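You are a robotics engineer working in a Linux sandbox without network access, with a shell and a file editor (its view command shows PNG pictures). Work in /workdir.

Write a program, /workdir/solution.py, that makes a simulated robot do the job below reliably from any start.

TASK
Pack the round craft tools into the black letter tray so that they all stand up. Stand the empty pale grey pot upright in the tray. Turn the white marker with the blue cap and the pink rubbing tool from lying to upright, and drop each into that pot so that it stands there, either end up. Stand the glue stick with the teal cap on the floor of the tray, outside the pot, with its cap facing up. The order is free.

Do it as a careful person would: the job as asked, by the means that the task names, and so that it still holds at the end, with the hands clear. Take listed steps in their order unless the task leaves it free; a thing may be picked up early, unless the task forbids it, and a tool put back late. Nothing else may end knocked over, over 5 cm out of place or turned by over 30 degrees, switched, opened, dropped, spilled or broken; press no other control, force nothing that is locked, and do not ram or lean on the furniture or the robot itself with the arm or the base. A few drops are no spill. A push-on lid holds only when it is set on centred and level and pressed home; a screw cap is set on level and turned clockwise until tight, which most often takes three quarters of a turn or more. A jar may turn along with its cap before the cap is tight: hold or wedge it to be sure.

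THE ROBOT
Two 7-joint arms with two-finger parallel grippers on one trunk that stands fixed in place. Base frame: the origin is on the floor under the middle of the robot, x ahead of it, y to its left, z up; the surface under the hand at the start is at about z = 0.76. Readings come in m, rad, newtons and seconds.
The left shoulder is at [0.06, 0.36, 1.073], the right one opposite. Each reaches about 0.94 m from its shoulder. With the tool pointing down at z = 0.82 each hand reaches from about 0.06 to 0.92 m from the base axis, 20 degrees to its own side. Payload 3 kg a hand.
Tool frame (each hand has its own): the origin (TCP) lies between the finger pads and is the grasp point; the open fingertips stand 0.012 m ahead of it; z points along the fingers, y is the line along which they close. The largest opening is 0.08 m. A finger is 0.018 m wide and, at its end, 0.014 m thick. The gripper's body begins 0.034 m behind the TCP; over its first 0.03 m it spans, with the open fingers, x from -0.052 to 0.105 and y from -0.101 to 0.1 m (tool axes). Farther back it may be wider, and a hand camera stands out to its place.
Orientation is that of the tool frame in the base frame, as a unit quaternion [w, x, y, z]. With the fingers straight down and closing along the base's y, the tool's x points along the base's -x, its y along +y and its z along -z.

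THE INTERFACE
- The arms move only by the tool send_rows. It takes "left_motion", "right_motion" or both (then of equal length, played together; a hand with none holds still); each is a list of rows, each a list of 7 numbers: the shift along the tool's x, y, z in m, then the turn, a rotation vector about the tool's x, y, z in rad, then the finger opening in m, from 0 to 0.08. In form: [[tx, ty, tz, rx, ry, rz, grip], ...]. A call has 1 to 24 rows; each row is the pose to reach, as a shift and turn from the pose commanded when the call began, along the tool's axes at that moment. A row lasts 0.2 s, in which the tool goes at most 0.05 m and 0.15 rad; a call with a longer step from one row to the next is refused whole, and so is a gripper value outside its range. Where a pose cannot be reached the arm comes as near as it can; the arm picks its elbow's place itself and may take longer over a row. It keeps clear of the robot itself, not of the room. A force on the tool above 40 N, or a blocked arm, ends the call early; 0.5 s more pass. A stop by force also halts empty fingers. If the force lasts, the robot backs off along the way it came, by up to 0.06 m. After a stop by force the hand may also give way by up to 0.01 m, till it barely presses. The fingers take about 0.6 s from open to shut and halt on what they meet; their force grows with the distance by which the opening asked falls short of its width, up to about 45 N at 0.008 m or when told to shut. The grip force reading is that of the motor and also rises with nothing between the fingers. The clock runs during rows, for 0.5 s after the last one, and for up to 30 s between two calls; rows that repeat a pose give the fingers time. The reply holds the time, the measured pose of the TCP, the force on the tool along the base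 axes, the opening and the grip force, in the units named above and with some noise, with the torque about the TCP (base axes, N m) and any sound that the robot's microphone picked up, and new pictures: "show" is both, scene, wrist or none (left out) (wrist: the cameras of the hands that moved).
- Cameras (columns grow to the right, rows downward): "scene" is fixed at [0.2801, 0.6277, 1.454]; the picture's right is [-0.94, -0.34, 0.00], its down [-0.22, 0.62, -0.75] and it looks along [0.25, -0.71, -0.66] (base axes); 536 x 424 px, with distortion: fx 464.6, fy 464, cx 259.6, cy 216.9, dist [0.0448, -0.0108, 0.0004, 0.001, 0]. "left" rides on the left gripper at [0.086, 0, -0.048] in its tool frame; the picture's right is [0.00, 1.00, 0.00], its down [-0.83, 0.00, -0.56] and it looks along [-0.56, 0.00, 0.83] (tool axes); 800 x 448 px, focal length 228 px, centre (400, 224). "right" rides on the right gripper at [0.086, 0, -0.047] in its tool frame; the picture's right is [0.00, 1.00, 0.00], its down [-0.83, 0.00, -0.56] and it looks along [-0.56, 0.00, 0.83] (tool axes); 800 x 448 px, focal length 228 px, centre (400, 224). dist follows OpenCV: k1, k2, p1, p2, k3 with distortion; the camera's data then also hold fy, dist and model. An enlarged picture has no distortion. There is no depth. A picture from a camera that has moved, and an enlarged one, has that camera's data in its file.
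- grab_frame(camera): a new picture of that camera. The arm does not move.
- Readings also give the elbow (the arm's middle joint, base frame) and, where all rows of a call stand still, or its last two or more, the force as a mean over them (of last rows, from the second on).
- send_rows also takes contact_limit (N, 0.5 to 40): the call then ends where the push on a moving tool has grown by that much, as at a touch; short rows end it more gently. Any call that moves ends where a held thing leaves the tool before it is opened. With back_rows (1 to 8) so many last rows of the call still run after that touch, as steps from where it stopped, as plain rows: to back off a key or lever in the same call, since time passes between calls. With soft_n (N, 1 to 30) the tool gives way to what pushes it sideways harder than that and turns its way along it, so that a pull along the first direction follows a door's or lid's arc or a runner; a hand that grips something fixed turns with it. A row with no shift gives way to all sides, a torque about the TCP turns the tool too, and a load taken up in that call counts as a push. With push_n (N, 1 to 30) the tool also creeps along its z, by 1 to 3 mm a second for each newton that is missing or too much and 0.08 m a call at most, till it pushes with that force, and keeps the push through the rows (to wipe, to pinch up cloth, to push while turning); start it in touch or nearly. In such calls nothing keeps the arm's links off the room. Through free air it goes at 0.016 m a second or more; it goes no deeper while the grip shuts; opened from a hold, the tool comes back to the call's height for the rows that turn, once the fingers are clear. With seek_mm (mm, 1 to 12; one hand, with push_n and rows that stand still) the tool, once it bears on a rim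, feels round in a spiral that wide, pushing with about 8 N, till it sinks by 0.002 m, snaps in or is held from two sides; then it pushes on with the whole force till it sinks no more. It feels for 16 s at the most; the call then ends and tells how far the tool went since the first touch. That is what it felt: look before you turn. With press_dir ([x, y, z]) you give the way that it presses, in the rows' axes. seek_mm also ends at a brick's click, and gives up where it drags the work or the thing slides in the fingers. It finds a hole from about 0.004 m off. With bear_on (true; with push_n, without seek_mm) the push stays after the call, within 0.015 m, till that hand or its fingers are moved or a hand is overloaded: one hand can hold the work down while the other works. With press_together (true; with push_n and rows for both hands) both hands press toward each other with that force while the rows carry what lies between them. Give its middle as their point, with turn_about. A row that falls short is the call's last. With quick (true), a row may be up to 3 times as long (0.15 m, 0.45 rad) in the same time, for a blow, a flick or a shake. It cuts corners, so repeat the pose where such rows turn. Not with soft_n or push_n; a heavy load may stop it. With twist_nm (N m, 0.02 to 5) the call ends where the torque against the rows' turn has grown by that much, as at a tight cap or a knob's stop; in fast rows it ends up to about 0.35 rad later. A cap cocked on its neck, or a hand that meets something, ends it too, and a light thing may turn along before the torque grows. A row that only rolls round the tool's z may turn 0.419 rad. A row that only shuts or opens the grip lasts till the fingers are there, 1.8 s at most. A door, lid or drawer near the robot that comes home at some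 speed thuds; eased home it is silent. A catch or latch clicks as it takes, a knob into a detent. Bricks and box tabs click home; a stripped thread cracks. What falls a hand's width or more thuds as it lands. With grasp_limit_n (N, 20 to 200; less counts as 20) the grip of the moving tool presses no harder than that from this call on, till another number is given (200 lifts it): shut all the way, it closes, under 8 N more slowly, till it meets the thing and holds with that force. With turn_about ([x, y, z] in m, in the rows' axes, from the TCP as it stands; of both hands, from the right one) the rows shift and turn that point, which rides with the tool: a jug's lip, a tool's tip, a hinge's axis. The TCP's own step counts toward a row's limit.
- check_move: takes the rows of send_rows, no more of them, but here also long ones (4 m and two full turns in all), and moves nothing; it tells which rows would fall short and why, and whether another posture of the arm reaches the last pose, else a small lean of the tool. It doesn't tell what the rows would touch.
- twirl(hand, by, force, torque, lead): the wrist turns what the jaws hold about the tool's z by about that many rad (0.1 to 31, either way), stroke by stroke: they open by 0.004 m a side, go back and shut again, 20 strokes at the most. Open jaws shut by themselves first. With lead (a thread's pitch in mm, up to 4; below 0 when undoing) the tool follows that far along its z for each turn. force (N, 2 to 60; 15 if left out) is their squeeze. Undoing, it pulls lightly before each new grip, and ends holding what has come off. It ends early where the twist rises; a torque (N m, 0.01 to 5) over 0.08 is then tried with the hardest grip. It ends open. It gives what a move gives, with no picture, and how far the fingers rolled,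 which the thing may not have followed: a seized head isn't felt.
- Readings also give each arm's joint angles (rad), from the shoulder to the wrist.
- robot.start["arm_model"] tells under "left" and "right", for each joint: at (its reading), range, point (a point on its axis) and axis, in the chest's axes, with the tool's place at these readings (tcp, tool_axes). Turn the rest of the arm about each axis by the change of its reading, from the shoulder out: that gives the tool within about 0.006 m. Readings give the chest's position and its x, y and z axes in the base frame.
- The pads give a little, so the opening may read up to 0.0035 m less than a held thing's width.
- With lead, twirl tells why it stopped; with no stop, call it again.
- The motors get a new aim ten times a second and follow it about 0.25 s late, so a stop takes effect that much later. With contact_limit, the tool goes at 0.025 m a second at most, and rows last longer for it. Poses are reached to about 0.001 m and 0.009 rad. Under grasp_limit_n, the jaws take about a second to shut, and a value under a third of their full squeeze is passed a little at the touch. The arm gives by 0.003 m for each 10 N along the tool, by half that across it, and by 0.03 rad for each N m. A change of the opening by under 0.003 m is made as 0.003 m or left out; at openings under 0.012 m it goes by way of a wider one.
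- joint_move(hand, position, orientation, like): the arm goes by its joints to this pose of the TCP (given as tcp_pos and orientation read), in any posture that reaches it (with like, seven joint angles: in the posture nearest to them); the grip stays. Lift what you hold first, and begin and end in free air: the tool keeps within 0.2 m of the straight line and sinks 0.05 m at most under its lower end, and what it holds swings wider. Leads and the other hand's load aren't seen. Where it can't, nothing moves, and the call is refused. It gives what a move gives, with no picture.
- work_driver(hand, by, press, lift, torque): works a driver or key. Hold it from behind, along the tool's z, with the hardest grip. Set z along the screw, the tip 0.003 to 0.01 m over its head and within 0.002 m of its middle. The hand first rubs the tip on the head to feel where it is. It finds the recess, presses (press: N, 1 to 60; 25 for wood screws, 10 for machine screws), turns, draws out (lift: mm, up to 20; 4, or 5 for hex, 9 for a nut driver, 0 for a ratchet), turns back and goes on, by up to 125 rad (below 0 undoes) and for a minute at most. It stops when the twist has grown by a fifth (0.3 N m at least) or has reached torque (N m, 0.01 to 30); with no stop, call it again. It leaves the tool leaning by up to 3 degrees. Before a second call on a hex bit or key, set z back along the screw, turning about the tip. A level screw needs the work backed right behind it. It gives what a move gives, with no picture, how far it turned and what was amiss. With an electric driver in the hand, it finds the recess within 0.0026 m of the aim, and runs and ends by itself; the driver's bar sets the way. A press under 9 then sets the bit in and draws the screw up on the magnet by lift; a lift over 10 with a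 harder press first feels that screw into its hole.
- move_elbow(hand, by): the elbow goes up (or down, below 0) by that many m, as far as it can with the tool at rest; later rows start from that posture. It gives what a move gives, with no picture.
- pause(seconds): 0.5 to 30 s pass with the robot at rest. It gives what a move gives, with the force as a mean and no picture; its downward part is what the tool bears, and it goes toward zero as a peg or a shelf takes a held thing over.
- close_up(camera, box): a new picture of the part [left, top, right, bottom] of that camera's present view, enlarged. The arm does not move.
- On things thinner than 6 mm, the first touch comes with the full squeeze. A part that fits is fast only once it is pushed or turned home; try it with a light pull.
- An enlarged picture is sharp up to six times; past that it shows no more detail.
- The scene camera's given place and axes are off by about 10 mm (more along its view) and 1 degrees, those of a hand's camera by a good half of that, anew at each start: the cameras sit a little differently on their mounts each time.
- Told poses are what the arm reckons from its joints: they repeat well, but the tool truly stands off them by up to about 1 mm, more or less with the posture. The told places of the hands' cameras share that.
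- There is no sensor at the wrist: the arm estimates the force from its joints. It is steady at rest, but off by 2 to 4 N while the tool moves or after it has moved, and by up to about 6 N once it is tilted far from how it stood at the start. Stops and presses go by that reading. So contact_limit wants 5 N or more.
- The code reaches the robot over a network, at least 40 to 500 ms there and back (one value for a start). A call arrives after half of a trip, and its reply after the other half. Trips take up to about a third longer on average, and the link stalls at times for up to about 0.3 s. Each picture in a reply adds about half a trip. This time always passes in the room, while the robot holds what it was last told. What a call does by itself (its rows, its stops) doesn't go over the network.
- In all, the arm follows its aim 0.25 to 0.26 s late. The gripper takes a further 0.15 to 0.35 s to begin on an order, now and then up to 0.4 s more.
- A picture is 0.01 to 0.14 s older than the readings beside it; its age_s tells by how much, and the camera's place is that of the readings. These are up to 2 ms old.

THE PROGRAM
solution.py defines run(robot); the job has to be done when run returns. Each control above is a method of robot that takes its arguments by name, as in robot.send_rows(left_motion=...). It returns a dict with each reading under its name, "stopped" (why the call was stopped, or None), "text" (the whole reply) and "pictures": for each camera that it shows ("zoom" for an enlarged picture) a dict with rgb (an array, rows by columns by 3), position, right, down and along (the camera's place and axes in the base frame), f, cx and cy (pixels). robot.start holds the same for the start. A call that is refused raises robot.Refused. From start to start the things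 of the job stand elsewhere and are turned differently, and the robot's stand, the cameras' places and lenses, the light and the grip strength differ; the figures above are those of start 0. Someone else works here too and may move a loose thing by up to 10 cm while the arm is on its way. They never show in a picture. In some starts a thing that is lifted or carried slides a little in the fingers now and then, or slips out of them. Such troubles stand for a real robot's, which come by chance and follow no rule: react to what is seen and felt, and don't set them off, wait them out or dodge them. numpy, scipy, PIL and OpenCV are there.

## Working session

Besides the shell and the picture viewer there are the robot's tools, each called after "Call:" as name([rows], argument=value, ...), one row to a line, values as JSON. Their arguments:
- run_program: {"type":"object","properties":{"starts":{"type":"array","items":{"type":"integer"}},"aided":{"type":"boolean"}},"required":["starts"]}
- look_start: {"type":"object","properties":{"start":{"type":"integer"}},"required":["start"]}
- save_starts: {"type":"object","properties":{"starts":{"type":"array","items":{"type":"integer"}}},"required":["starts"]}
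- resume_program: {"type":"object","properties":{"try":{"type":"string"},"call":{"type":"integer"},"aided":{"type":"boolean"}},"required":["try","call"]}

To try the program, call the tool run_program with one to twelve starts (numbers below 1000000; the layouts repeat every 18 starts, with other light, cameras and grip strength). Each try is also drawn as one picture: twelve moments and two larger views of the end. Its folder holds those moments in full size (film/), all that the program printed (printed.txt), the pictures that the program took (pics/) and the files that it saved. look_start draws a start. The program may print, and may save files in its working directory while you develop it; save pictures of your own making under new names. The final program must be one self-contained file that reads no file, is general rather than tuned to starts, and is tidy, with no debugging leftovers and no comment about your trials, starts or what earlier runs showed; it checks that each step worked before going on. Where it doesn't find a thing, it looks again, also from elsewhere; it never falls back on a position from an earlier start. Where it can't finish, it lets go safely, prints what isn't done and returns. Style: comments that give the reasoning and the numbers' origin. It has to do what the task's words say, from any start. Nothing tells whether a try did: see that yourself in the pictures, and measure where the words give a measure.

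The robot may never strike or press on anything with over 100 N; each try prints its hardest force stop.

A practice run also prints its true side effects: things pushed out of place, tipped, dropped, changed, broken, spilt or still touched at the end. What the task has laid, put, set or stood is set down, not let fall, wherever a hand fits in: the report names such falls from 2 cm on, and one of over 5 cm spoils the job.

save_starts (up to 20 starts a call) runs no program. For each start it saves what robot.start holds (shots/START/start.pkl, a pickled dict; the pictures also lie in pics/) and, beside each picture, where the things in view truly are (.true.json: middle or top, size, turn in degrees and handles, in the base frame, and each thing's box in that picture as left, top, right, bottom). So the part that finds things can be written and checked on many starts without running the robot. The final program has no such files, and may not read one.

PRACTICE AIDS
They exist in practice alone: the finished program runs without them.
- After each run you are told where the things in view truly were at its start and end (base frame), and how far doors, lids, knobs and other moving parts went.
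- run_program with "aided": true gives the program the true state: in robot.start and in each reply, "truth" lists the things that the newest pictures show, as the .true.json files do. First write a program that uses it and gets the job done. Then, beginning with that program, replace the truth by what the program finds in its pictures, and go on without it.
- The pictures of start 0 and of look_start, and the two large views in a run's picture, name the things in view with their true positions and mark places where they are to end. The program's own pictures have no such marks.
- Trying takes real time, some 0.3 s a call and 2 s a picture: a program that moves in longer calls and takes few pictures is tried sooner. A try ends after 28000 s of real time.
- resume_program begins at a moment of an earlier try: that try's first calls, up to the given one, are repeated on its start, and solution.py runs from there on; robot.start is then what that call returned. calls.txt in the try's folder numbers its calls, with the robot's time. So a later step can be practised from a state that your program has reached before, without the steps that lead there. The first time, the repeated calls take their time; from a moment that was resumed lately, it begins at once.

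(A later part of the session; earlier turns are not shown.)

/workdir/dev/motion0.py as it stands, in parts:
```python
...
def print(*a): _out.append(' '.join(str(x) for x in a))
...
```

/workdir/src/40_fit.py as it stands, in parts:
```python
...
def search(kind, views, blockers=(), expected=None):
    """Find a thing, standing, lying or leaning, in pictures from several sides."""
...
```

Call:
run_program(starts=[18,20,25,27], aided=true)

```text
start 18: the program ran to its end; ended at 345 s after 199 calls; force stops 0; side effects: none; picture: runs/006_start18/film.png
truly, at the start (base frame, m): brush pot middle [0.557, -0.006, 0.807], turned -121.0 degrees; tray top [0.511, -0.319, 0.764], turned 173.0 degrees; marker pen middle [0.583, 0.277, 0.769], turned -29.0 degrees; burnisher middle [0.819, 0.078, 0.772], turned -140.0 degrees; glue stick middle [0.454, 0.145, 0.808], turned -3.0 degrees; letter tray middle [0.511, -0.319, 0.792], turned 173.0 degrees; glue gun switch middle [0.735, -0.44, 0.792], slid to 0.0 (shut 0.0, open 0.008); glue gun trigger middle [0.77, -0.408, 0.775], slid to -0.0 (shut 0.0, open 0.012); hot glue gun middle [0.77, -0.405, 0.775], turned -90.0 degrees; small leaf transfer middle [0.832, -0.194, 0.76], its own corners [[0.796, -0.188, 0.76], [0.819, -0.205, 0.76], [0.846, -0.204, 0.76], [0.868, -0.186, 0.76]], 100% lying open; silicone glue mat middle [0.775, -0.42, 0.761], turned -88.0 degrees; loaded glue stick middle [0.735, -0.473, 0.776], slid to 0.0 (shut 0.0, open 0.05); large leaf transfer middle [0.886, -0.215, 0.76], its own corners [[0.869, -0.19, 0.76], [0.854, -0.215, 0.76], [0.901, -0.242, 0.76], [0.921, -0.216, 0.76]], 100% lying open; white backing board middle [0.783, 0.268, 0.761], turned -77.0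 degrees; wooden heart middle [0.922, -0.301, 0.762], turned -70.0 degrees; spent backing paper middle [0.812, 0.234, 0.763], its own corners [[0.784, 0.248, 0.763], [0.782, 0.222, 0.763], [0.84, 0.225, 0.763], [0.842, 0.241, 0.763]], 100% lying open
truly, at the end (base frame, m): brush pot middle [0.509, -0.246, 0.811], turned -125.0 degrees; tray top [0.511, -0.319, 0.764], turned 173.0 degrees; marker pen middle [0.515, -0.257, 0.833], turned -75.0 degrees; burnisher middle [0.499, -0.263, 0.826], turned -120.0 degrees; glue stick middle [0.52, -0.379, 0.812], turned -19.0 degrees
truly, parts that move: glue gun switch slides from 0 (shut) to 8 (open) mm: 0 at the start, 0 to 0 on the way, 0 at the end; glue gun trigger slides from 0 (shut) to 12 (open) mm: -0 at the start, -0 to -0 on the way, -0 at the end; loaded glue stick slides from 0 (shut) to 50 (open) mm: 0 at the start, 0 to 0 on the way, 0 at the end
All four things stand in the tray.
tries [1, 2, 2, 1] cpu 51

start 20: the program ran to its end; ended at 265 s after 153 calls; force stops 0; side effects: none; picture: runs/006_start20/film.png
truly, at the start (base frame, m): brush pot middle [0.526, -0.001, 0.807], turned -177.0 degrees; tray top [0.491, -0.283, 0.764], turned 2.0 degrees; marker pen middle [0.532, 0.335, 0.769], turned 162.0 degrees; burnisher middle [0.769, 0.078, 0.772], turned -140.0 degrees; glue stick middle [0.565, 0.14, 0.808], turned -40.0 degrees; letter tray middle [0.491, -0.283, 0.792], turned 2.0 degrees; white backing board middle [0.733, 0.268, 0.761], turned -77.0 degrees; glue gun switch middle [0.685, -0.44, 0.792], slid to 0.0 (shut 0.0, open 0.008); small leaf transfer middle [0.782, -0.194, 0.76], its own corners [[0.746, -0.188, 0.76], [0.769, -0.205, 0.76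], [0.796, -0.204, 0.76], [0.818, -0.186, 0.76]], 100% lying open; glue gun trigger middle [0.72, -0.408, 0.775], slid to -0.0 (shut 0.0, open 0.012); hot glue gun middle [0.72, -0.405, 0.775], turned -90.0 degrees; spent backing paper middle [0.762, 0.234, 0.763], its own corners [[0.734, 0.248, 0.763], [0.732, 0.222, 0.763], [0.79, 0.225, 0.763], [0.792, 0.241, 0.763]], 100% lying open; bare wood plaque middle [0.71, 0.47, 0.766], turned -87.0 degrees; silicone glue mat middle [0.725, -0.42, 0.761], turned -88.0 degrees; printout middle [0.801, 0.304, 0.763], its own corners [[0.741, 0.379, 0.763], [0.744, 0.227, 0.763], [0.86, 0.229, 0.763], [0.857, 0.381, 0.761]], 100% lying open; large leaf transfer middle [0.836, -0.215, 0.76], its own corners [[0.819, -0.19, 0.76], [0.804, -0.215, 0.76], [0.851, -0.242, 0.76], [0.871, -0.216, 0.76]], 100% lying open
truly, at the end (base frame, m): brush pot middle [0.505, -0.218, 0.811], turned 180.0 degrees; tray top [0.491, -0.283, 0.764], turned 2.0 degrees; marker pen middle [0.518, -0.229, 0.833], turned 120.0 degrees; burnisher middle [0.509, -0.239, 0.826], turned -92.0 degrees; glue stick middle [0.516, -0.342, 0.812], turned -40.0 degrees; old wood plaque middle [0.7, 0.665, 0.766], turned -94.0 degrees
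truly, parts that move: glue gun switch slides from 0 (shut) to 8 (open) mm: 0 at the start, 0 to 0 on the way, 0 at the end; glue gun trigger slides from 0 (shut) to 12 (open) mm: -0 at the start, -0 to -0 on the way, -0 at the end; loaded glue stick slides from 0 (shut) to 50 (open) mm: 0 at the start, 0 to 0 on the way, 0 at the end
All four things stand in the tray.
tries [1, 1, 1, 1] cpu 40

start 25: the program ran to its end; ended at 755 s after 471 calls; force stops 0; side effects: none; picture: runs/006_start25/film.png
truly, at the start (base frame, m): brush pot middle [0.452, -0.089, 0.807], turned -64.0 degrees; tray top [0.468, -0.356, 0.764], turned -172.0 degrees; marker pen middle [0.494, 0.239, 0.769], turned -55.0 degrees; burnisher middle [0.769, 0.028, 0.772], turned -140.0 degrees; glue stick middle [0.49, 0.069, 0.808], turned -53.0 degrees; letter tray middle [0.468, -0.356, 0.792], turned -172.0 degrees; white backing board middle [0.733, 0.218, 0.761], turned -77.0 degrees; spent backing paper middle [0.762, 0.184, 0.763], its own corners [[0.734, 0.198, 0.763], [0.732, 0.172, 0.763], [0.79, 0.175, 0.763], [0.792, 0.191, 0.763]], 100% lying open; olive sprig transfer middle [0.79, 0.063, 0.767], its own corners [[0.79, 0.076, 0.767], [0.754, 0.047, 0.767], [0.823, 0.061, 0.767], [0.828, 0.08, 0.767]], 100% lying open; glue gun switch middle [0.685, -0.49, 0.792], slid to 0.0 (shut 0.0, open 0.008); printout middle [0.801, 0.254, 0.763], its own corners [[0.741, 0.329, 0.763], [0.744, 0.177, 0.763], [0.86, 0.179, 0.763], [0.857, 0.331, 0.761]], 100% lying open; hot glue gun middle [0.72, -0.455, 0.775], turned -90.0 degrees; glue gun trigger middle [0.72, -0.458, 0.775], slid to -0.0 (shut 0.0, open 0.012); loaded glue stick middle [0.685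, -0.523, 0.776], slid to 0.0 (shut 0.0, open 0.05); framed sign middle [0.8, -0.05, 0.767], turned -90.0 degrees; silicone glue mat middle [0.725, -0.47, 0.761], turned -88.0 degrees
truly, at the end (base frame, m): brush pot middle [0.466, -0.299, 0.811], turned -71.0 degrees; tray top [0.468, -0.356, 0.764], turned -172.0 degrees; marker pen middle [0.46, -0.317, 0.833], turned 129.0 degrees; burnisher middle [0.464, -0.298, 0.817], turned 84.0 degrees; glue stick middle [0.509, -0.237, 0.812], turned 171.0 degrees
truly, parts that move: glue gun switch slides from 0 (shut) to 8 (open) mm: 0 at the start, 0 to 0 on the way, 0 at the end; glue gun trigger slides from 0 (shut) to 12 (open) mm: -0 at the start, -0 to -0 on the way, -0 at the end; loaded glue stick slides from 0 (shut) to 50 (open) mm: 0 at the start, 0 to 0 on the way, 0 at the end
All four things stand in the tray.
tries [2, 4, 1, 9] cpu 86

start 27: the program ran to its end; ended at 513 s after 301 calls; force stops 0; side effects: none; picture: runs/006_start27/film.png
truly, at the start (base frame, m): brush pot middle [0.399, -0.061, 0.807], turned 40.0 degrees; tray top [0.449, -0.316, 0.764], turned 90.0 degrees; marker pen middle [0.449, 0.042, 0.769], turned 161.0 degrees; burnisher middle [0.769, 0.028, 0.772], turned -140.0 degrees; glue stick middle [0.368, 0.128, 0.808], turned 58.0 degrees; letter tray middle [0.449, -0.316, 0.792], turned 90.0 degrees; glue gun switch middle [0.685, -0.49, 0.792], slid to 0.0 (shut 0.0, open 0.008); hot glue gun middle [0.72, -0.455, 0.775], turned -90.0 degrees; glue gun trigger middle [0.72, -0.458, 0.775], slid to -0.0 (shut 0.0, open 0.012); loaded glue stick middle [0.685, -0.523, 0.776], slid to 0.0 (shut 0.0, open 0.05); silicone glue mat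 middle [0.725, -0.47, 0.761], turned -88.0 degrees; small leaf transfer middle [0.782, -0.244, 0.76], its own corners [[0.746, -0.239, 0.76], [0.769, -0.255, 0.76], [0.796, -0.254, 0.76], [0.818, -0.236, 0.76]], 100% lying open; large leaf transfer middle [0.836, -0.265, 0.76], its own corners [[0.819, -0.24, 0.76], [0.804, -0.265, 0.76], [0.851, -0.292, 0.76], [0.87, -0.267, 0.76]], 100% lying open; wooden heart middle [0.872, -0.351, 0.762], turned -70.0 degrees
truly, at the end (base frame, m): brush pot middle [0.466, -0.283, 0.811], turned 30.0 degrees; tray top [0.449, -0.316, 0.764], turned 90.0 degrees; marker pen middle [0.455, -0.268, 0.835], turned -59.0 degrees; burnisher middle [0.466, -0.311, 0.826], turned -84.0 degrees; glue stick middle [0.535, -0.359, 0.812], turned 58.0 degrees; old wood plaque middle [0.7, 0.615, 0.766], turned -94.0 degrees
truly, parts that move: glue gun switch slides from 0 (shut) to 8 (open) mm: 0 at the start, 0 to 0 on the way, 0 at the end; glue gun trigger slides from 0 (shut) to 12 (open) mm: -0 at the start, -0 to -0 on the way, -0 at the end; loaded glue stick slides from 0 (shut) to 50 (open) mm: 0 at the start, 0 to 0 on the way, 0 at the end
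All four things stand in the tray.
tries [3, 2, 5, 1] cpu 67
```

```bash
cd /workdir && cat > dev/brief.py <<'E'
"""print the notable lines of out.txt"""
import sys,re
for d in sys.argv[1:]:
    print('==',d)
    for l in open(d+'/out.txt'):
        l=re.sub(r' +',' ',l.rstrip())
        m=re.search(r'sc ([-\d.]+) ERR \[([^\]]*)\]',l)
        if m:
            e=max(abs(int(x)) for x in m.group(2).split()); sc=float(m.group(1))
            if e<(8 if ' rub ' in l else 5) and sc>(0.45 if 'search' in l else 0.3) and not re.search(r'inhand d \[[^\]]*\] 0\.(0[1-9]|[1-9])',l): continue
        if re.search(r'cal True| carry |target \[0\. 0\. 0\.\] \[0\.[4-9]|lower True -?[0-3]\.| grip 0.0(05|09|1[5-9]|2[34])',l): continue
        print(l[:190])
E
python dev/brief.py runs/006_start25 runs/006_start27
```

```text
== runs/006_start25
 34.0 CHOOSE pot 0.8 s ('right', array([ 0.476, -0.06 , 0.841, -0.698, 0. , 0. ]), 0.03, 0.0)
 71.7 grip 0.0042 None
 82.0 STOP stopped in row 12 (right hand): the force on the tool changed by as mu short by [ 0. 0. 0.009 -0. 0.002 -0.001] {'step': 0.0015, 'contact_limit': 5} [-1.7, -0.2, -2.8]
 95.4 done: ['pot']
 95.4 CHOOSE rubbing tool 0.7 s ('left', array([ 0.749, 0.019, 0.783, -2.47 , 0.581, -0. ]), 0.034, 0.05)
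 116.6 grip 0.0101 None
 120.8 STOP stopped in row 9 (left hand): the held thing left the tool; the comman short by [ 0.176 0.243 -0.138 -0.6 1.336 0.004] {'step': 0.035} [0.8, 0.8, -1.2]
 120.8 DELIVER final False
 120.8 DELIVER aside False
 132.6 STOP fell short short by [-0.088 -0.19 0.025 -0.121 -0.112 0.002] {} [-0.5, -2.1, -0.2] [0.251, 1.101, 0.346, 0.443, -0.283, 2.25, 0.038]
 132.6 swing stop fell short [0.759 0.046 0.966 0.49 0.742 0. ]
 137.7 STOP fell short short by [ 0.013 -0.042 0.002 -0.001 -0.045 0.004] {} [-1.1, -2.6, -1.2] [0.375, 1.131, 0.215, 0.461, -0.197, 1.864, -0.019]
 139.3 STOP fell short short by [ 0.011 -0.043 -0. -0.001 -0.044 0.002] {} [-1.4, -1.6, -0.5] [0.387, 1.094, 0.159, 0.49, -0.147, 1.866, -0.028]
 139.3 swing stop fell short [ 0.708 -0.014 0.985 0.49 0.35 0. ]
 139.3 done: ['pot']
 139.3 CHOOSE rubbing tool 0.3 s ('left', array([ 0.664, -0.037, 0.776, -2.123, 0.734, 0. ]), 0.034, 0.05)
 154.3 #28 track rub [ 0.699 -0.008 0.769] tilt 95 yaw -128 sc 0.03 ERR [ 53 -41 4] tilt 0 z [0.76, 0.77]
 154.3 PICK FAILED
 165.4 STOP fell short short by [-0.107 -0.229 0.029 -0.152 -0.129 0.001] {} [-1.4, -2.6, -0.5] [0.25, 1.093, 0.269, 0.436, -0.232, 2.243, 0.014]
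 165.4 swing stop fell short [0.785 0.069 0.966 0.504 0.747 0. ]
 169.7 STOP fell short short by [-0.011 0.013 0.002 0.004 -0.023 -0.002] {} [-0.1, -0.9, -1.8] [0.339, 1.072, 0.168, 0.555, -0.166, 1.73, -0.084]
 170.6 STOP fell short short by [-0.011 0.01 -0.005 0.003 -0.023 -0.004] {} [-0.8, -1.2, -0.9] [0.33, 1.045, 0.169, 0.6, -0.166, 1.71, -0.084]
 170.6 swing stop fell short [ 0.764 -0.092 0.993 0.504 0.233 0. ]
 171.5 STOP fell short short by [ 0.019 -0.091 0.01 0.004 -0.133 0.001] {} [0.4, -1.0, -0.9] [0.342, 1.094, 0.166, 0.513, -0.164, 1.758, -0.087]
 172.6 STOP fell short short by [ 0.017 -0.089 -0.005 0.004 -0.131 0.001] {} [-0.7, -1.6, -2.2] [0.339, 1.063, 0.169, 0.571, -0.164, 1.733, -0.08]
 172.6 swing stop fell short [0.733 0.012 0.985 0.504 0.35 0. ]
 172.6 done: ['pot']
 172.6 CHOOSE rubbing tool 0.6 s ('left', array([ 0.639, 0.015, 0.774, -1.57 , 0.636, -0. ]), 0.034, 0.05)
 185.5 STOP fell short short by [-0. -0. -0.001 -0.009 -0.004 -0.013] {'step': 0.02, 'contact_limit': 10} [2.8, 1.7, -1.2] [0.635, 0.995, 0.052, 1.194, -0.525, 1.419, -0.691]
 185.5 PICK FAILED
 196.2 STOP fell short short by [-0.096 -0.233 0.028 -0.174 -0.131 -0.001] {} [0.9, -2.8, -0.9] [0.304, 1.096, 0.321, 0.442, -0.274, 2.251, 0.021]
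 196.2 swing stop fell short [0.757 0.114 0.966 0.598 0.757 0. ]
 202.1 STOP fell short short by [ 0.011 -0.06 0.009 -0.001 -0.128 -0.001] {} [-2.7, -1.4, -0.8] [0.45, 1.084, 0.246, 0.539, -0.223, 1.754, -0.021]
 204.0 STOP fell short short by [ 0.01 -0.06 -0. -0.002 -0.127 -0.003] {} [-1.4, -0.7, -2.2] [0.464, 1.119, 0.234, 0.459, -0.218, 1.798, -0.03]
 204.0 swing stop fell short [0.694 0.072 0.985 0.598 0.35 0. ]
 204.0 done: ['pot']
 204.0 CHOOSE rubbing tool 0.3 s ('left', array([ 0.639, 0.014, 0.773, -1.565, 0.785, -0. ]), 0.034, 0.2)
 222.8 STOP stopped in row 6 (left hand): the force on the tool changed by as much short by [ 0. -0. 0.002 0. 0.003 0.002] {'step': 0.0015, 'contact_limit': 6} [2.1, 2.9, -0.2]
 224.8 grip 0.0101 None
 256.6 STOP fell short short by [ 0.001 -0. -0.001 -0.007 0.011 -0.009] {} [-1.5, -2.7, 0.0] [0.101, 0.086, 0.024, 2.149, -0.007, 1.267, 0.01]
 259.0 done: ['pot', 'rub']
 259.0 CHOOSE marker 0.9 s ('left', array([0.468, 0.277, 0.774, 2.178, 0.643, 0. ]), 0.042, 0.05)
 280.0 STOP stopped in row 6 (left hand): the force on the tool changed by as much short by [-0.001 0. 0.002 0.001 -0.002 0.004] {'step': 0.0015, 'contact_limit': 6} [-0.9, 1.2, 1.4]
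 319.2 #55 search mar [ 0.457 -0.318 0.834] tilt 158 yaw 131 sc 0.43 ERR [-3 -1 1] tilt 72 z [0.766, 0.901] seen 4
 319.2 done: ['pot', 'rub', 'mar']
 319.2 CHOOSE glue stick 1.2 s ('right', array([ 0.488, 0.069, 0.841, -0.524, 0. , 0. ]), 0.048, 0.0)
 345.4 STOP stopped in row 15 (right hand): the held thing left the tool; the comm short by [ 0.107 0.248 -0.001 -0.002 0.004 -0.001] {'step': 0.035} [-1.6, -1.2, 0.0]
 345.4 DELIVER final False
 345.4 DELIVER aside False
 351.3 STOP fell short short by [-0.041 -0.001 -0. -0.257 -0.214 0.004] {} [-0.2, -2.7, 0.1] [0.255, 1.023, 0.007, 0.62, 0.096, 2.0, 0.199]
 351.3 swing stop fell short [ 0.752 -0.163 0.967 0.336 0.725 0. ]
 356.3 #63 track tra [ 0.461 -0.36 0.76 ] tilt 90 yaw 98 sc 0.37 ERR [-7 -4] tilt 0 z [0.76, 0.825]
 356.3 #63 search rub [ 0.447 -0.294 0.814] tilt 141 yaw -137 sc 0.55 ERR [-17 4 -3] tilt 53 z [0.765, 0.869] seen 1
 356.3 done: []
 367.6 #67 search mar [ 0.458 -0.319 0.835] tilt 159 yaw 129 sc 0.39 ERR [-2 -2 2] tilt 72 z [0.766, 0.901] seen 3
 367.6 done: ['pot', 'rub', 'mar']
 367.6 FIND pot True
 367.6 CHOOSE glue stick 0.0 s None
 367.6 CHOOSE glue stick 2.5 s ('right', array([ 0.569, -0.125, 0.774, 0.52 , 0.698, 0. ]), 0.048, 0.05)
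 403.7 STOP stopped in row 10 (right hand): the force on the tool changed by as mu short by [ 0.001 0. 0.012 0.005 0.009 -0. ] {'step': 0.0015, 'contact_limit': 5} [-1.9, 3.0, 0.1]
 403.7 DELIVER aside True
 412.0 STOP fell short short by [-0.024 -0.02 0.001 0.44 -0.018 -0.007] {} [0.9, -1.1, 2.2] [0.74, 1.122, -0.01, 0.468, -0.244, 2.222, -0.389]
 412.0 swing stop fell short [0.6 0.054 0.967 0.596 0.73 0. ]
 418.3 #76 track tra [ 0.462 -0.352 0.76 ] tilt 90 yaw 98 sc 0.47 ERR [-6 4] tilt 0 z [0.76, 0.825]
 418.3 done: ['pot', 'rub', 'mar']
 418.3 CHOOSE glue stick 0.4 s ('left', array([ 0.542, -0.061, 0.774, -0.254, 0.678, 0. ]), 0.048, 0.05)
 450.2 STOP fell short short by [ 0. -0.001 -0.001 0.01 0.002 -0.013] {'step': 0.035} [-0.8, 3.0, 0.5] [0.136, 1.204, 0.948, 1.3, 0.063, 1.007, -1.721]
 450.2 DELIVER final False
 463.2 STOP stopped in row 10 (left hand): the force on the tool changed by as muc short by [0. 0. 0.012 0.002 0.008 0.001] {'step': 0.0015, 'contact_limit': 5} [1.3, 3.7, -0.4]
 463.2 DELIVER aside True
 476.6 STOP fell short short by [-0.008 -0.033 0.003 -0.033 -0.019 -0.001] {} [0.8, -2.4, 0.8] [0.564, 1.157, 0.38, 0.419, -0.307, 2.327, 0.059]
 476.6 swing stop fell short [0.568 0.057 0.966 0.703 0.755 0. ]
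 482.0 done: ['pot', 'rub', 'mar']
 482.0 CHOOSE glue stick 0.8 s ('left', array([ 0.485, -0.027, 0.774, 0.007, 0.654, 0. ]), 0.048, 0.05)
 507.9 STOP stopped in row 17 (left hand): the held thing left the tool; the comma short by [-0.055 0.085 -0.024 0.948 0.988 -0.001] {'step': 0.035} [0.8, 1.9, 0.1]
 507.9 DELIVER final False
 507.9 DELIVER aside False
 526.5 #93 search rub [ 0.47 -0.292 0.815] tilt 27 yaw 93 sc 0.42 ERR [ 6 6 -2] tilt 53 z [0.765, 0.869] seen 3
 526.5 done: ['pot', 'rub', 'mar']
 526.5 CHOOSE glue stick 0.0 s None
 526.5 CHOOSE glue stick 2.1 s ('right', array([ 0.397, -0.093, 0.776, 1.811, 0.623, 0. ]), 0.048, 0.05)
 559.2 STOP stopped in row 9 (right hand): the force on the tool changed by as muc short by [-0. -0. 0.013 0.003 0.003 -0.002] {'step': 0.0015, 'contact_limit': 5} [-2.5, 2.1, 1.3]
 559.2 DELIVER aside True
 567.9 STOP fell short short by [-0.002 -0.001 0. 0.015 -0.007 -0.011] {} [-1.4, -1.9, 0.8] [0.653, 1.136, 0.07, 0.44, -0.054, 2.311, 0.026]
 567.9 swing stop fell short [0.555 0.032 0.966 0.642 0.752 0. ]
 573.4 done: ['pot', 'rub', 'mar']
 573.4 CHOOSE glue stick 0.0 s None
 573.4 CHOOSE glue stick 1.8 s ('right', array([ 0.42 , -0.057, 0.777, 2.889, 0.601, -0. ]), 0.048, 0.05)
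 594.1 STOP stopped in row 4 (right hand): the held thing left the tool; the comma short by [-0.001 -0. -0. 0. 0. 0. ] {'step': 0.01} [-3.0, 1.7, -1.6]
 594.1 DELIVER aside False
 608.9 done: ['pot', 'rub', 'mar']
 608.9 CHOOSE glue stick 0.0 s None
 608.9 CHOOSE glue stick 1.8 s ('right', array([ 0.42 , -0.059, 0.777, 2.907, 0.601, -0. ]), 0.048, 0.05)
 635.9 STOP stopped in row 10 (right hand): the force on the tool changed by as mu short by [-0. 0. 0.013 0. -0.007 -0.006] {'step': 0.0015, 'contact_limit': 5} [-2.6, 1.1, 0.3]
 635.9 DELIVER aside True
 650.2 done: ['pot', 'rub', 'mar']
 650.2 CHOOSE glue stick 0.8 s ('left', array([ 0.486, -0.063, 0.775, 0.006, 0.63 , -0. ]), 0.048, 0.05)
 674.6 STOP stopped in row 5 (left hand): the held thing left the tool; the comman short by [-0.025 0.143 -0.067 2.024 1.543 0.001] {'step': 0.035} [1.5, 2.7, -2.1]
 674.6 DELIVER final False
 674.6 DELIVER aside False
 691.8 done: ['pot', 'rub', 'mar']
 691.8 CHOOSE glue stick 0.8 s ('left', array([ 0.478, -0.068, 0.774, -0.149, 0.674, -0. ]), 0.048, 0.05)
 723.6 #131 inhand d [0. 0. 0.] 0.0 glu [ 0.51 -0.235 0.841] tilt 0 yaw 93 sc 0.24 ERR [1 0 1] tilt 2 z [0.791, 0.889]
 723.6 target [0. 0. 0.] [0.36] [0.94]
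 728.9 STOP stopped in row 10 (left hand): the force on the tool changed by as muc short by [ 0.001 -0. 0.011 -0.004 0.004 0.005] {'step': 0.0015, 'contact_limit': 5} [-1.3, 4.0, 0.7]
 746.3 #135 search mar [ 0.458 -0.319 0.833] tilt 159 yaw 128 sc 0.45 ERR [-2 -2 0] tilt 72 z [0.766, 0.901] seen 4
 746.3 done: ['pot', 'rub', 'mar', 'glu']
== runs/006_start27
 36.4 CHOOSE pot 0.8 s ('right', array([ 0.429, -0.088, 0.84 , 0.873, 0. , 0. ]), 0.03, 0.0)
 66.8 #11 track pot [ 0.396 -0.064 0.806] tilt 0 yaw 0 sc 0.08 ERR [-36 79 -1] tilt 0 z [0.76, 0.855]
 66.8 PICK FAILED
 81.5 done: []
 81.5 CHOOSE pot 0.8 s ('right', array([ 0.463, -0.121, 0.842, -0.873, 0. , 0. ]), 0.03, 0.0)
 116.4 STOP stopped in row 11 (right hand): the force on the tool changed by as mu short by [ 0. 0. 0.009 -0.004 -0.002 0.001] {'step': 0.0015, 'contact_limit': 5} [-0.3, 0.7, -0.8]
 130.4 done: ['pot']
 130.4 CHOOSE rubbing tool 0.6 s ('left', array([ 0.75 , 0.018, 0.781, -2.459, 0.596, 0. ]), 0.034, 0.05)
 152.6 grip 0.0101 None
 187.6 done: ['pot', 'rub']
 187.6 CHOOSE marker 0.4 s ('right', array([ 0.493, 0.023, 0.775, -0.346, 0.633, 0. ]), 0.042, 0.05)
 210.9 STOP stopped in row 6 (right hand): the held thing left the tool; the comma short by [ 0.032 0.264 -0.205 -1.636 1.379 -0.006] {'step': 0.035} [0.1, 1.3, 1.3]
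 210.9 DELIVER final False
 210.9 DELIVER aside False
 217.5 STOP fell short short by [-0.007 -0.02 -0. -0.097 -0.016 -0.002] {} [1.6, -0.5, 0.4] [0.712, 1.093, 0.061, 0.517, 0.044, 2.244, 0.152]
 217.5 swing stop fell short [0.527 0.1 0.967 0.721 0.733 0. ]
 223.5 done: ['pot', 'rub']
 223.5 CHOOSE marker 0.4 s ('right', array([ 0.5 , 0.003, 0.774, -0.061, 0.643, 0. ]), 0.042, 0.05)
 253.5 STOP fell short short by [-0. -0. -0.001 -0.014 -0.001 0.009] {'step': 0.035} [-1.7, 2.3, 1.3] [0.34, -0.195, -0.398, 2.492, 0.695, 1.19, -2.25]
 253.5 DELIVER final False
 259.5 #46 inhand d [-3. 1. 8.] 0.12 mar [ 0.487 -0.072 0.792] tilt 97 yaw -15 sc 0.42 ERR [ 1 0 -2] tilt 6 z [0.778, 0.81]
 267.4 STOP stopped in row 11 (right hand): the force on the tool changed by as mu short by [-0. 0. 0.01 0.004 -0. 0.004] {'step': 0.0015, 'contact_limit': 5} [-0.4, 0.9, 0.3]
 267.4 DELIVER aside True
 277.2 STOP fell short short by [-0.016 -0.01 0. 0.259 0.003 0.009] {} [0.5, 0.3, 0.4] [0.668, 1.117, 0.079, 0.478, -0.197, 2.283, -0.195]
 277.2 swing stop fell short [0.582 0.031 0.966 0.6 0.744 0. ]
 283.2 done: ['pot', 'rub']
 283.2 CHOOSE marker 0.4 s ('right', array([ 0.441, -0.059, 0.774, 2.877, 0.646, -0. ]), 0.042, 0.05)
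 301.5 STOP stopped in row 6 (right hand): the force on the tool changed by as muc short by [-0. -0. 0.001 0.009 0.006 0.007] {'step': 0.0015, 'contact_limit': 6} [-0.6, 0.8, 0.0]
 306.0 STOP stopped in row 4 (right hand): the held thing left the tool; the comma short by [-0. -0. 0. 0.001 0.002 0.002] {'step': 0.01} [-1.0, 1.1, -2.0]
 306.0 DELIVER final False
 306.0 DELIVER aside False
 314.9 STOP fell short short by [-0.018 -0.007 -0. 0.239 -0.014 -0.008] {} [1.5, 0.2, 0.4] [0.628, 1.143, 0.159, 0.435, -0.284, 2.299, -0.201]
 314.9 swing stop fell short [0.596 0.014 0.966 0.599 0.757 0. ]
 321.0 done: ['pot', 'rub']
 321.0 CHOOSE marker 0.4 s ('right', array([ 0.437, -0.061, 0.774, 2.883, 0.64 , -0. ]), 0.042, 0.05)
 341.9 STOP stopped in row 4 (right hand): the held thing left the tool; the comma short by [ 0. -0. -0.001 0. 0. 0. ] {'step': 0.01} [-0.6, 0.4, -2.4]
 341.9 DELIVER final False
 341.9 DELIVER aside False
 351.0 STOP fell short short by [-0.014 -0.009 0.001 0.209 -0.014 0.003] {} [1.5, 0.3, 0.3] [0.627, 1.119, 0.154, 0.476, -0.237, 2.285, -0.15]
 351.0 swing stop fell short [0.586 0.022 0.966 0.601 0.752 0. ]
 358.5 done: ['pot', 'rub']
 358.5 CHOOSE marker 0.3 s ('right', array([ 0.436, -0.061, 0.774, 2.888, 0.645, 0. ]), 0.042, 0.05)
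 410.0 #74 search rub [ 0.471 -0.319 0.825] tilt 7 yaw 129 sc 0.54 ERR [ 5 -8 -1] tilt 94 z [0.765, 0.888] seen 4
 410.0 done: ['pot', 'mar']
 410.0 CHOOSE rubbing tool 0.4 s ('right', array([ 0.47 , -0.317, 0.846, 2.876, -0.689, 0.101]), 0.034, 0.3)
 423.2 #75 track rub [ 0.476 -0.316 0.825] tilt 7 yaw 156 sc 0.22 ERR [10 -5 -1] tilt 94 z [0.765, 0.888]
 423.2 PICK FAILED
 437.1 #79 search rub [ 0.469 -0.313 0.834] tilt 176 yaw -16 sc 0.47 ERR [ 3 -2 8] tilt 94 z [0.765, 0.888] seen 4
 437.1 done: []
 451.3 done: ['pot', 'rub', 'mar']
 451.3 FIND pot True
 451.3 CHOOSE glue stick 1.4 s ('right', array([ 0.368, 0.125, 0.841, -0. , 0. , 0. ]), 0.048, 0.0)
 489.6 STOP stopped in row 12 (right hand): the force on the tool changed by as mu short by [ 0. -0.001 0.009 -0.006 0.002 0.002] {'step': 0.0015, 'contact_limit': 5} [-0.5, 0.2, 0.9]
 504.3 done: ['pot', 'rub', 'mar', 'glu']
```

View /workdir/runs/006_start25/film.png

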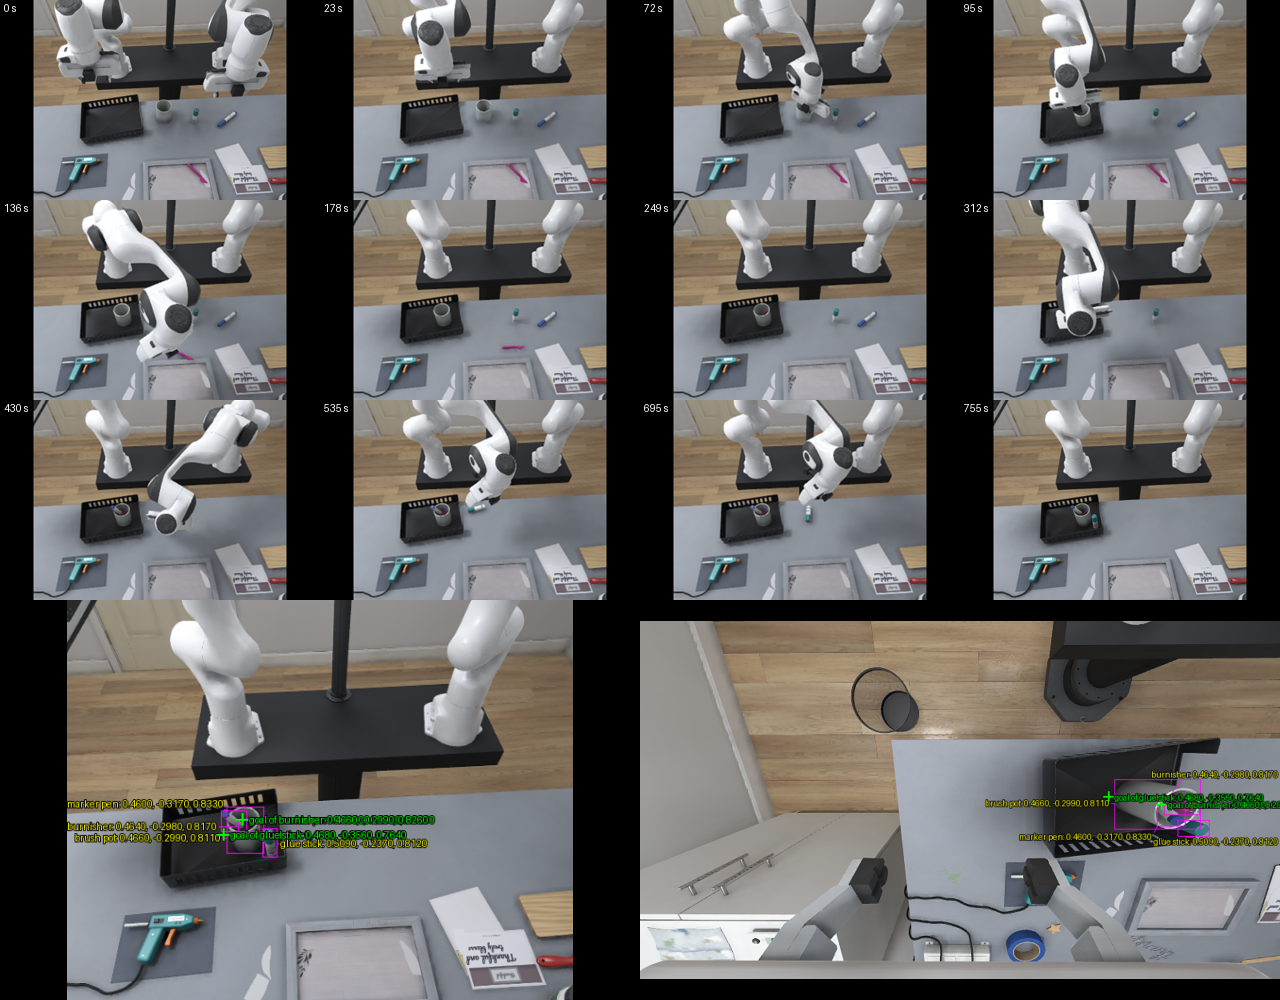

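```bash
cd /workdir && ls && wc -l src/*.py && cat build.sh && cat src/10_head.py src/20_shapes.py
```

```text
__pycache__
build.sh
dev
pics
runs
shots
solution.py
src
start0
summ.py
   94 src/10_head.py
  114 src/20_shapes.py
   85 src/30_view.py
  105 src/35_survey.py
  260 src/40_fit.py
  120 src/50_arm.py
  298 src/60_plan.py
  293 src/70_job.py
 1369 total
#!/bin/sh
# usage: ./build.sh [extra dev pieces]
cd /workdir && cat src/*.py "$@" > solution.py && python -m py_compile solution.py && wc -l solution.py
"""Pack the round craft tools into the letter tray so that they all stand up.

Each hand first looks at the table from five sides, which calibrates its camera and finds the
tray and the four things. Then one thing after the other is found afresh, gripped, carried low,
measured in the hand, set down and checked. Every step starts from what is seen at that moment,
so a thing that was moved, slid or fell is simply dealt with again where it now is.

Lengths are in metres and angles in radians. A tool pose is [x, y, z, yaw, pitch, roll]: with
all angles zero the fingers point down and the camera looks ahead; pitch lifts the camera's side.
"""
from dataclasses import dataclass
from functools import cached_property
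from itertools import combinations, product

import cv2
import numpy as np
from scipy.optimize import least_squares
from scipy.spatial import cKDTree
from scipy.spatial.transform import Rotation

TABLE = 0.76                       # height of the work surface, from the robot's description
UP = np.array([0.0, 0.0, 1.0])
LEVEL = np.array([1.0, 1.0, 0.0])  # multiplying by it drops a vector's height
FINGERS_DOWN = np.diag([-1.0, 1.0, -1.0])
CAMERA_ON_TOOL = np.array([0.086, 0.0, -0.048])
RANDOM = np.random.default_rng(0)


# ---------------------------------------------------------------------------------- geometry

def norm(v):
    return np.linalg.norm(v, axis=-1)


def unit(v):
    return v / (norm(v)[..., None] + 1e-12)


def dot(a, b):
    return (a * b).sum(-1)


def heading(angle):
    return np.stack([np.cos(angle), np.sin(angle), np.zeros_like(angle)], -1)


def bearing(v):
    return np.arctan2(v[..., 1], v[..., 0])


def wrap(angle):
    return (angle + np.pi) % (2 * np.pi) - np.pi


def full_turn(count):
    return np.arange(count) * 2 * np.pi / count


def interpolate(at, marks, rows):
    return np.column_stack([np.interp(at, marks, column) for column in rows.T])


def across(axis):
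    """Two unit vectors square to an axis and to each other; the first is level."""
    side = heading(bearing(axis) + np.pi / 2)
    return side, np.cross(axis, side)


def tool_axes(pose):
    return Rotation.from_euler('ZYX', pose[..., 3:]).as_matrix() @ FINGERS_DOWN


def tool_angles(axes):
    m = axes @ FINGERS_DOWN
    return np.stack([np.arctan2(m[..., 1, 0], m[..., 0, 0]), -np.arcsin(np.clip(m[..., 2, 0], -1, 1)),
                     np.arctan2(m[..., 2, 1], m[..., 2, 2])], -1)


def camera_pose(place, yaw, pitch):
    """The tool pose that brings the hand camera to a place."""
    pose = np.array([*place, yaw, pitch, 0.0])
    pose[:3] -= tool_axes(pose) @ CAMERA_ON_TOOL
    return pose


def shifted(pose, shift):
    return pose + np.concatenate([shift, np.zeros_like(shift)], -1)



def turn_between(one, other):
    """An upper bound on the angle between two poses."""
    change = other - one
    return norm(change[..., 3:5]) + np.abs(change[..., 5])


# ------------------------------------------------------------------------------------ shapes

def hand_boxes(opening):
    """The hand as boxes [low corner, high corner] in the tool frame: six for the fingers, then
    the body, its wider back, the cable box, the camera and its bracket. The sizes are from the
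    robot's description, with the details measured in pictures of the hand."""
    half = opening / 2
    finger = np.array([[(-0.009, half, -0.008), (0.009, half + 0.014, 0.012)],
                       [(-0.010, half + 0.007, -0.020), (0.010, half + 0.022, -0.008)],
                       [(-0.011, half + 0.011, -0.036), (0.011, half + 0.027, -0.020)]])
    rest = [[(-0.022, -0.102, -0.060), (0.022, 0.102, -0.034)],
            [(-0.031, -0.104, -0.110), (0.031, 0.104, -0.060)],
            [(-0.052, -0.022, -0.085), (-0.022, 0.022, -0.044)],
            [(0.075, -0.014, -0.085), (0.112, 0.014, -0.047)],
            [(0.022, -0.014, -0.110), (0.090, 0.014, -0.070)]]
    return np.sort(np.vstack([finger, finger * [1, -1, 1], rest]), axis=1)


def box_points(box, step):
    """A grid of points that fills a box; a step beyond its size gives just the corners."""
    lines = [np.linspace(a, b, int(np.ceil((b - a) / step)) + 1) for a, b in zip(*box)]
    return np.stack(np.meshgrid(*lines), -1).reshape(-1, 3)


@dataclass(frozen=True)
class Kind:
    """A thing's build. Bands are (colour, from, to), measured along its axis from the foot. Shares
    tell how much each band, and then the test of a rim, paddle or wall, counts in finding it."""
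    name: str
    length: float
    radius: float
    bands: tuple
    shares: tuple

    @property
    def vivid(self):
        return [band for band in self.bands if band[0] != 'white']

    @property
    def mark(self):
        """The middle of the main band: the place on a thing that pictures fix best."""
        return np.mean(self.bands[0][1:]) if self.bands else self.length / 2


# All sizes were measured in calibrated pictures and by the opening of the fingers.
POT = Kind('pot', 0.095, 0.040, (('grey', 0.0, 0.095),), (0.6, 0.4))
RUBBER = Kind('rubbing tool', 0.120, 0.005, (('pink', 0.042, 0.110),), (0.7, 0.3))
MARKER = Kind('marker', 0.135, 0.009, (('blue', 0.088, 0.135), ('blue', 0.0, 0.009), ('white', 0.009, 0.088)),
              (0.45, 0.25, 0.3))
GLUE = Kind('glue stick', 0.097, 0.012, (('teal', 0.060, 0.095), ('white', 0.0, 0.060)), (0.6, 0.4))
TRAY = Kind('tray', 0.300, 0.110, (), (1.0,))  # its radius is half its width; its axis points to the open end
POT_WALL = 0.004
TRAY_HEIGHT, TRAY_FLOOR, TRAY_LIP, TRAY_GAP = 0.065, 0.004, 0.012, 0.078  # gap: half the opening
TRAY_FLARE = 0.08  # the walls lean out by this much for each metre of height


@dataclass(eq=False)
class Thing:
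    """Where a thing is: its middle, and its axis from the foot to the cap, tip or mouth."""
    kind: Kind
    middle: np.ndarray
    axis: np.ndarray
    score: float = 0.0

    def at(self, along):
        return self.middle + np.multiply.outer(along - self.kind.length / 2, self.axis)

    @property
    def tilt(self):
        return np.arccos(np.clip(self.axis[2], -1, 1))

    @property
    def mark(self):
        return self.at(self.kind.mark)

    @property
    def ends(self):
        return self.at(np.array([0.0, self.kind.length]))

    def into(self, pose):
        """The same thing, told in the frame of a tool at that pose."""
        axes = tool_axes(pose)
        return Thing(self.kind, (self.middle - pose[:3]) @ axes, self.axis @ axes, self.score)

    def out_of(self, pose):
        axes = tool_axes(pose)
        return Thing(self.kind, pose[:3] + axes @ self.middle, axes @ self.axis, self.score)

    def distance_to(self, other):
        return norm(self.ends - other.ends).max()

    def surface(self, step=0.007):
        """Points on its surface, closer together than a finger is thick."""
        side, up = across(self.axis)
        length, radius = self.kind.length, self.kind.radius
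        if self.kind is TRAY:
            x, y, z = length / 2, radius, TRAY_HEIGHT
            plates = [[(-x, y, 0), (x, y, z)], [(-x, -y, 0), (x, -y, z)], [(-x, -y, 0), (-x, y, z)],
                      [(x, TRAY_GAP, 0), (x, y, z)], [(x, -y, 0), (x, -TRAY_GAP, z)],
                      [(x, -y, 0), (x, y, TRAY_LIP)]]
            points = np.vstack([box_points(plate, step) for plate in plates])
            points[:, :2] *= 1 - (0.0015 + TRAY_FLARE * (z - points[:, 2:])) / [x, y]  # mid-wall
            return self.middle + points @ [self.axis, side, up]
        ring = heading(full_turn(int(2 * np.pi * radius / step) + 4))[:, :2] @ [side, up] * radius
        return (self.at(np.linspace(0, length, int(length / step) + 2))[:, None] + ring).reshape(-1, 3)


def depth_in_tray(tray, points):
    """How far points are inside the tray's walls, seen from above; below zero is outside."""
    offset = points - tray.middle
    return np.minimum(TRAY.length / 2 - np.abs(offset @ tray.axis),
                      TRAY.radius - np.abs(offset @ across(tray.axis)[0]))
```

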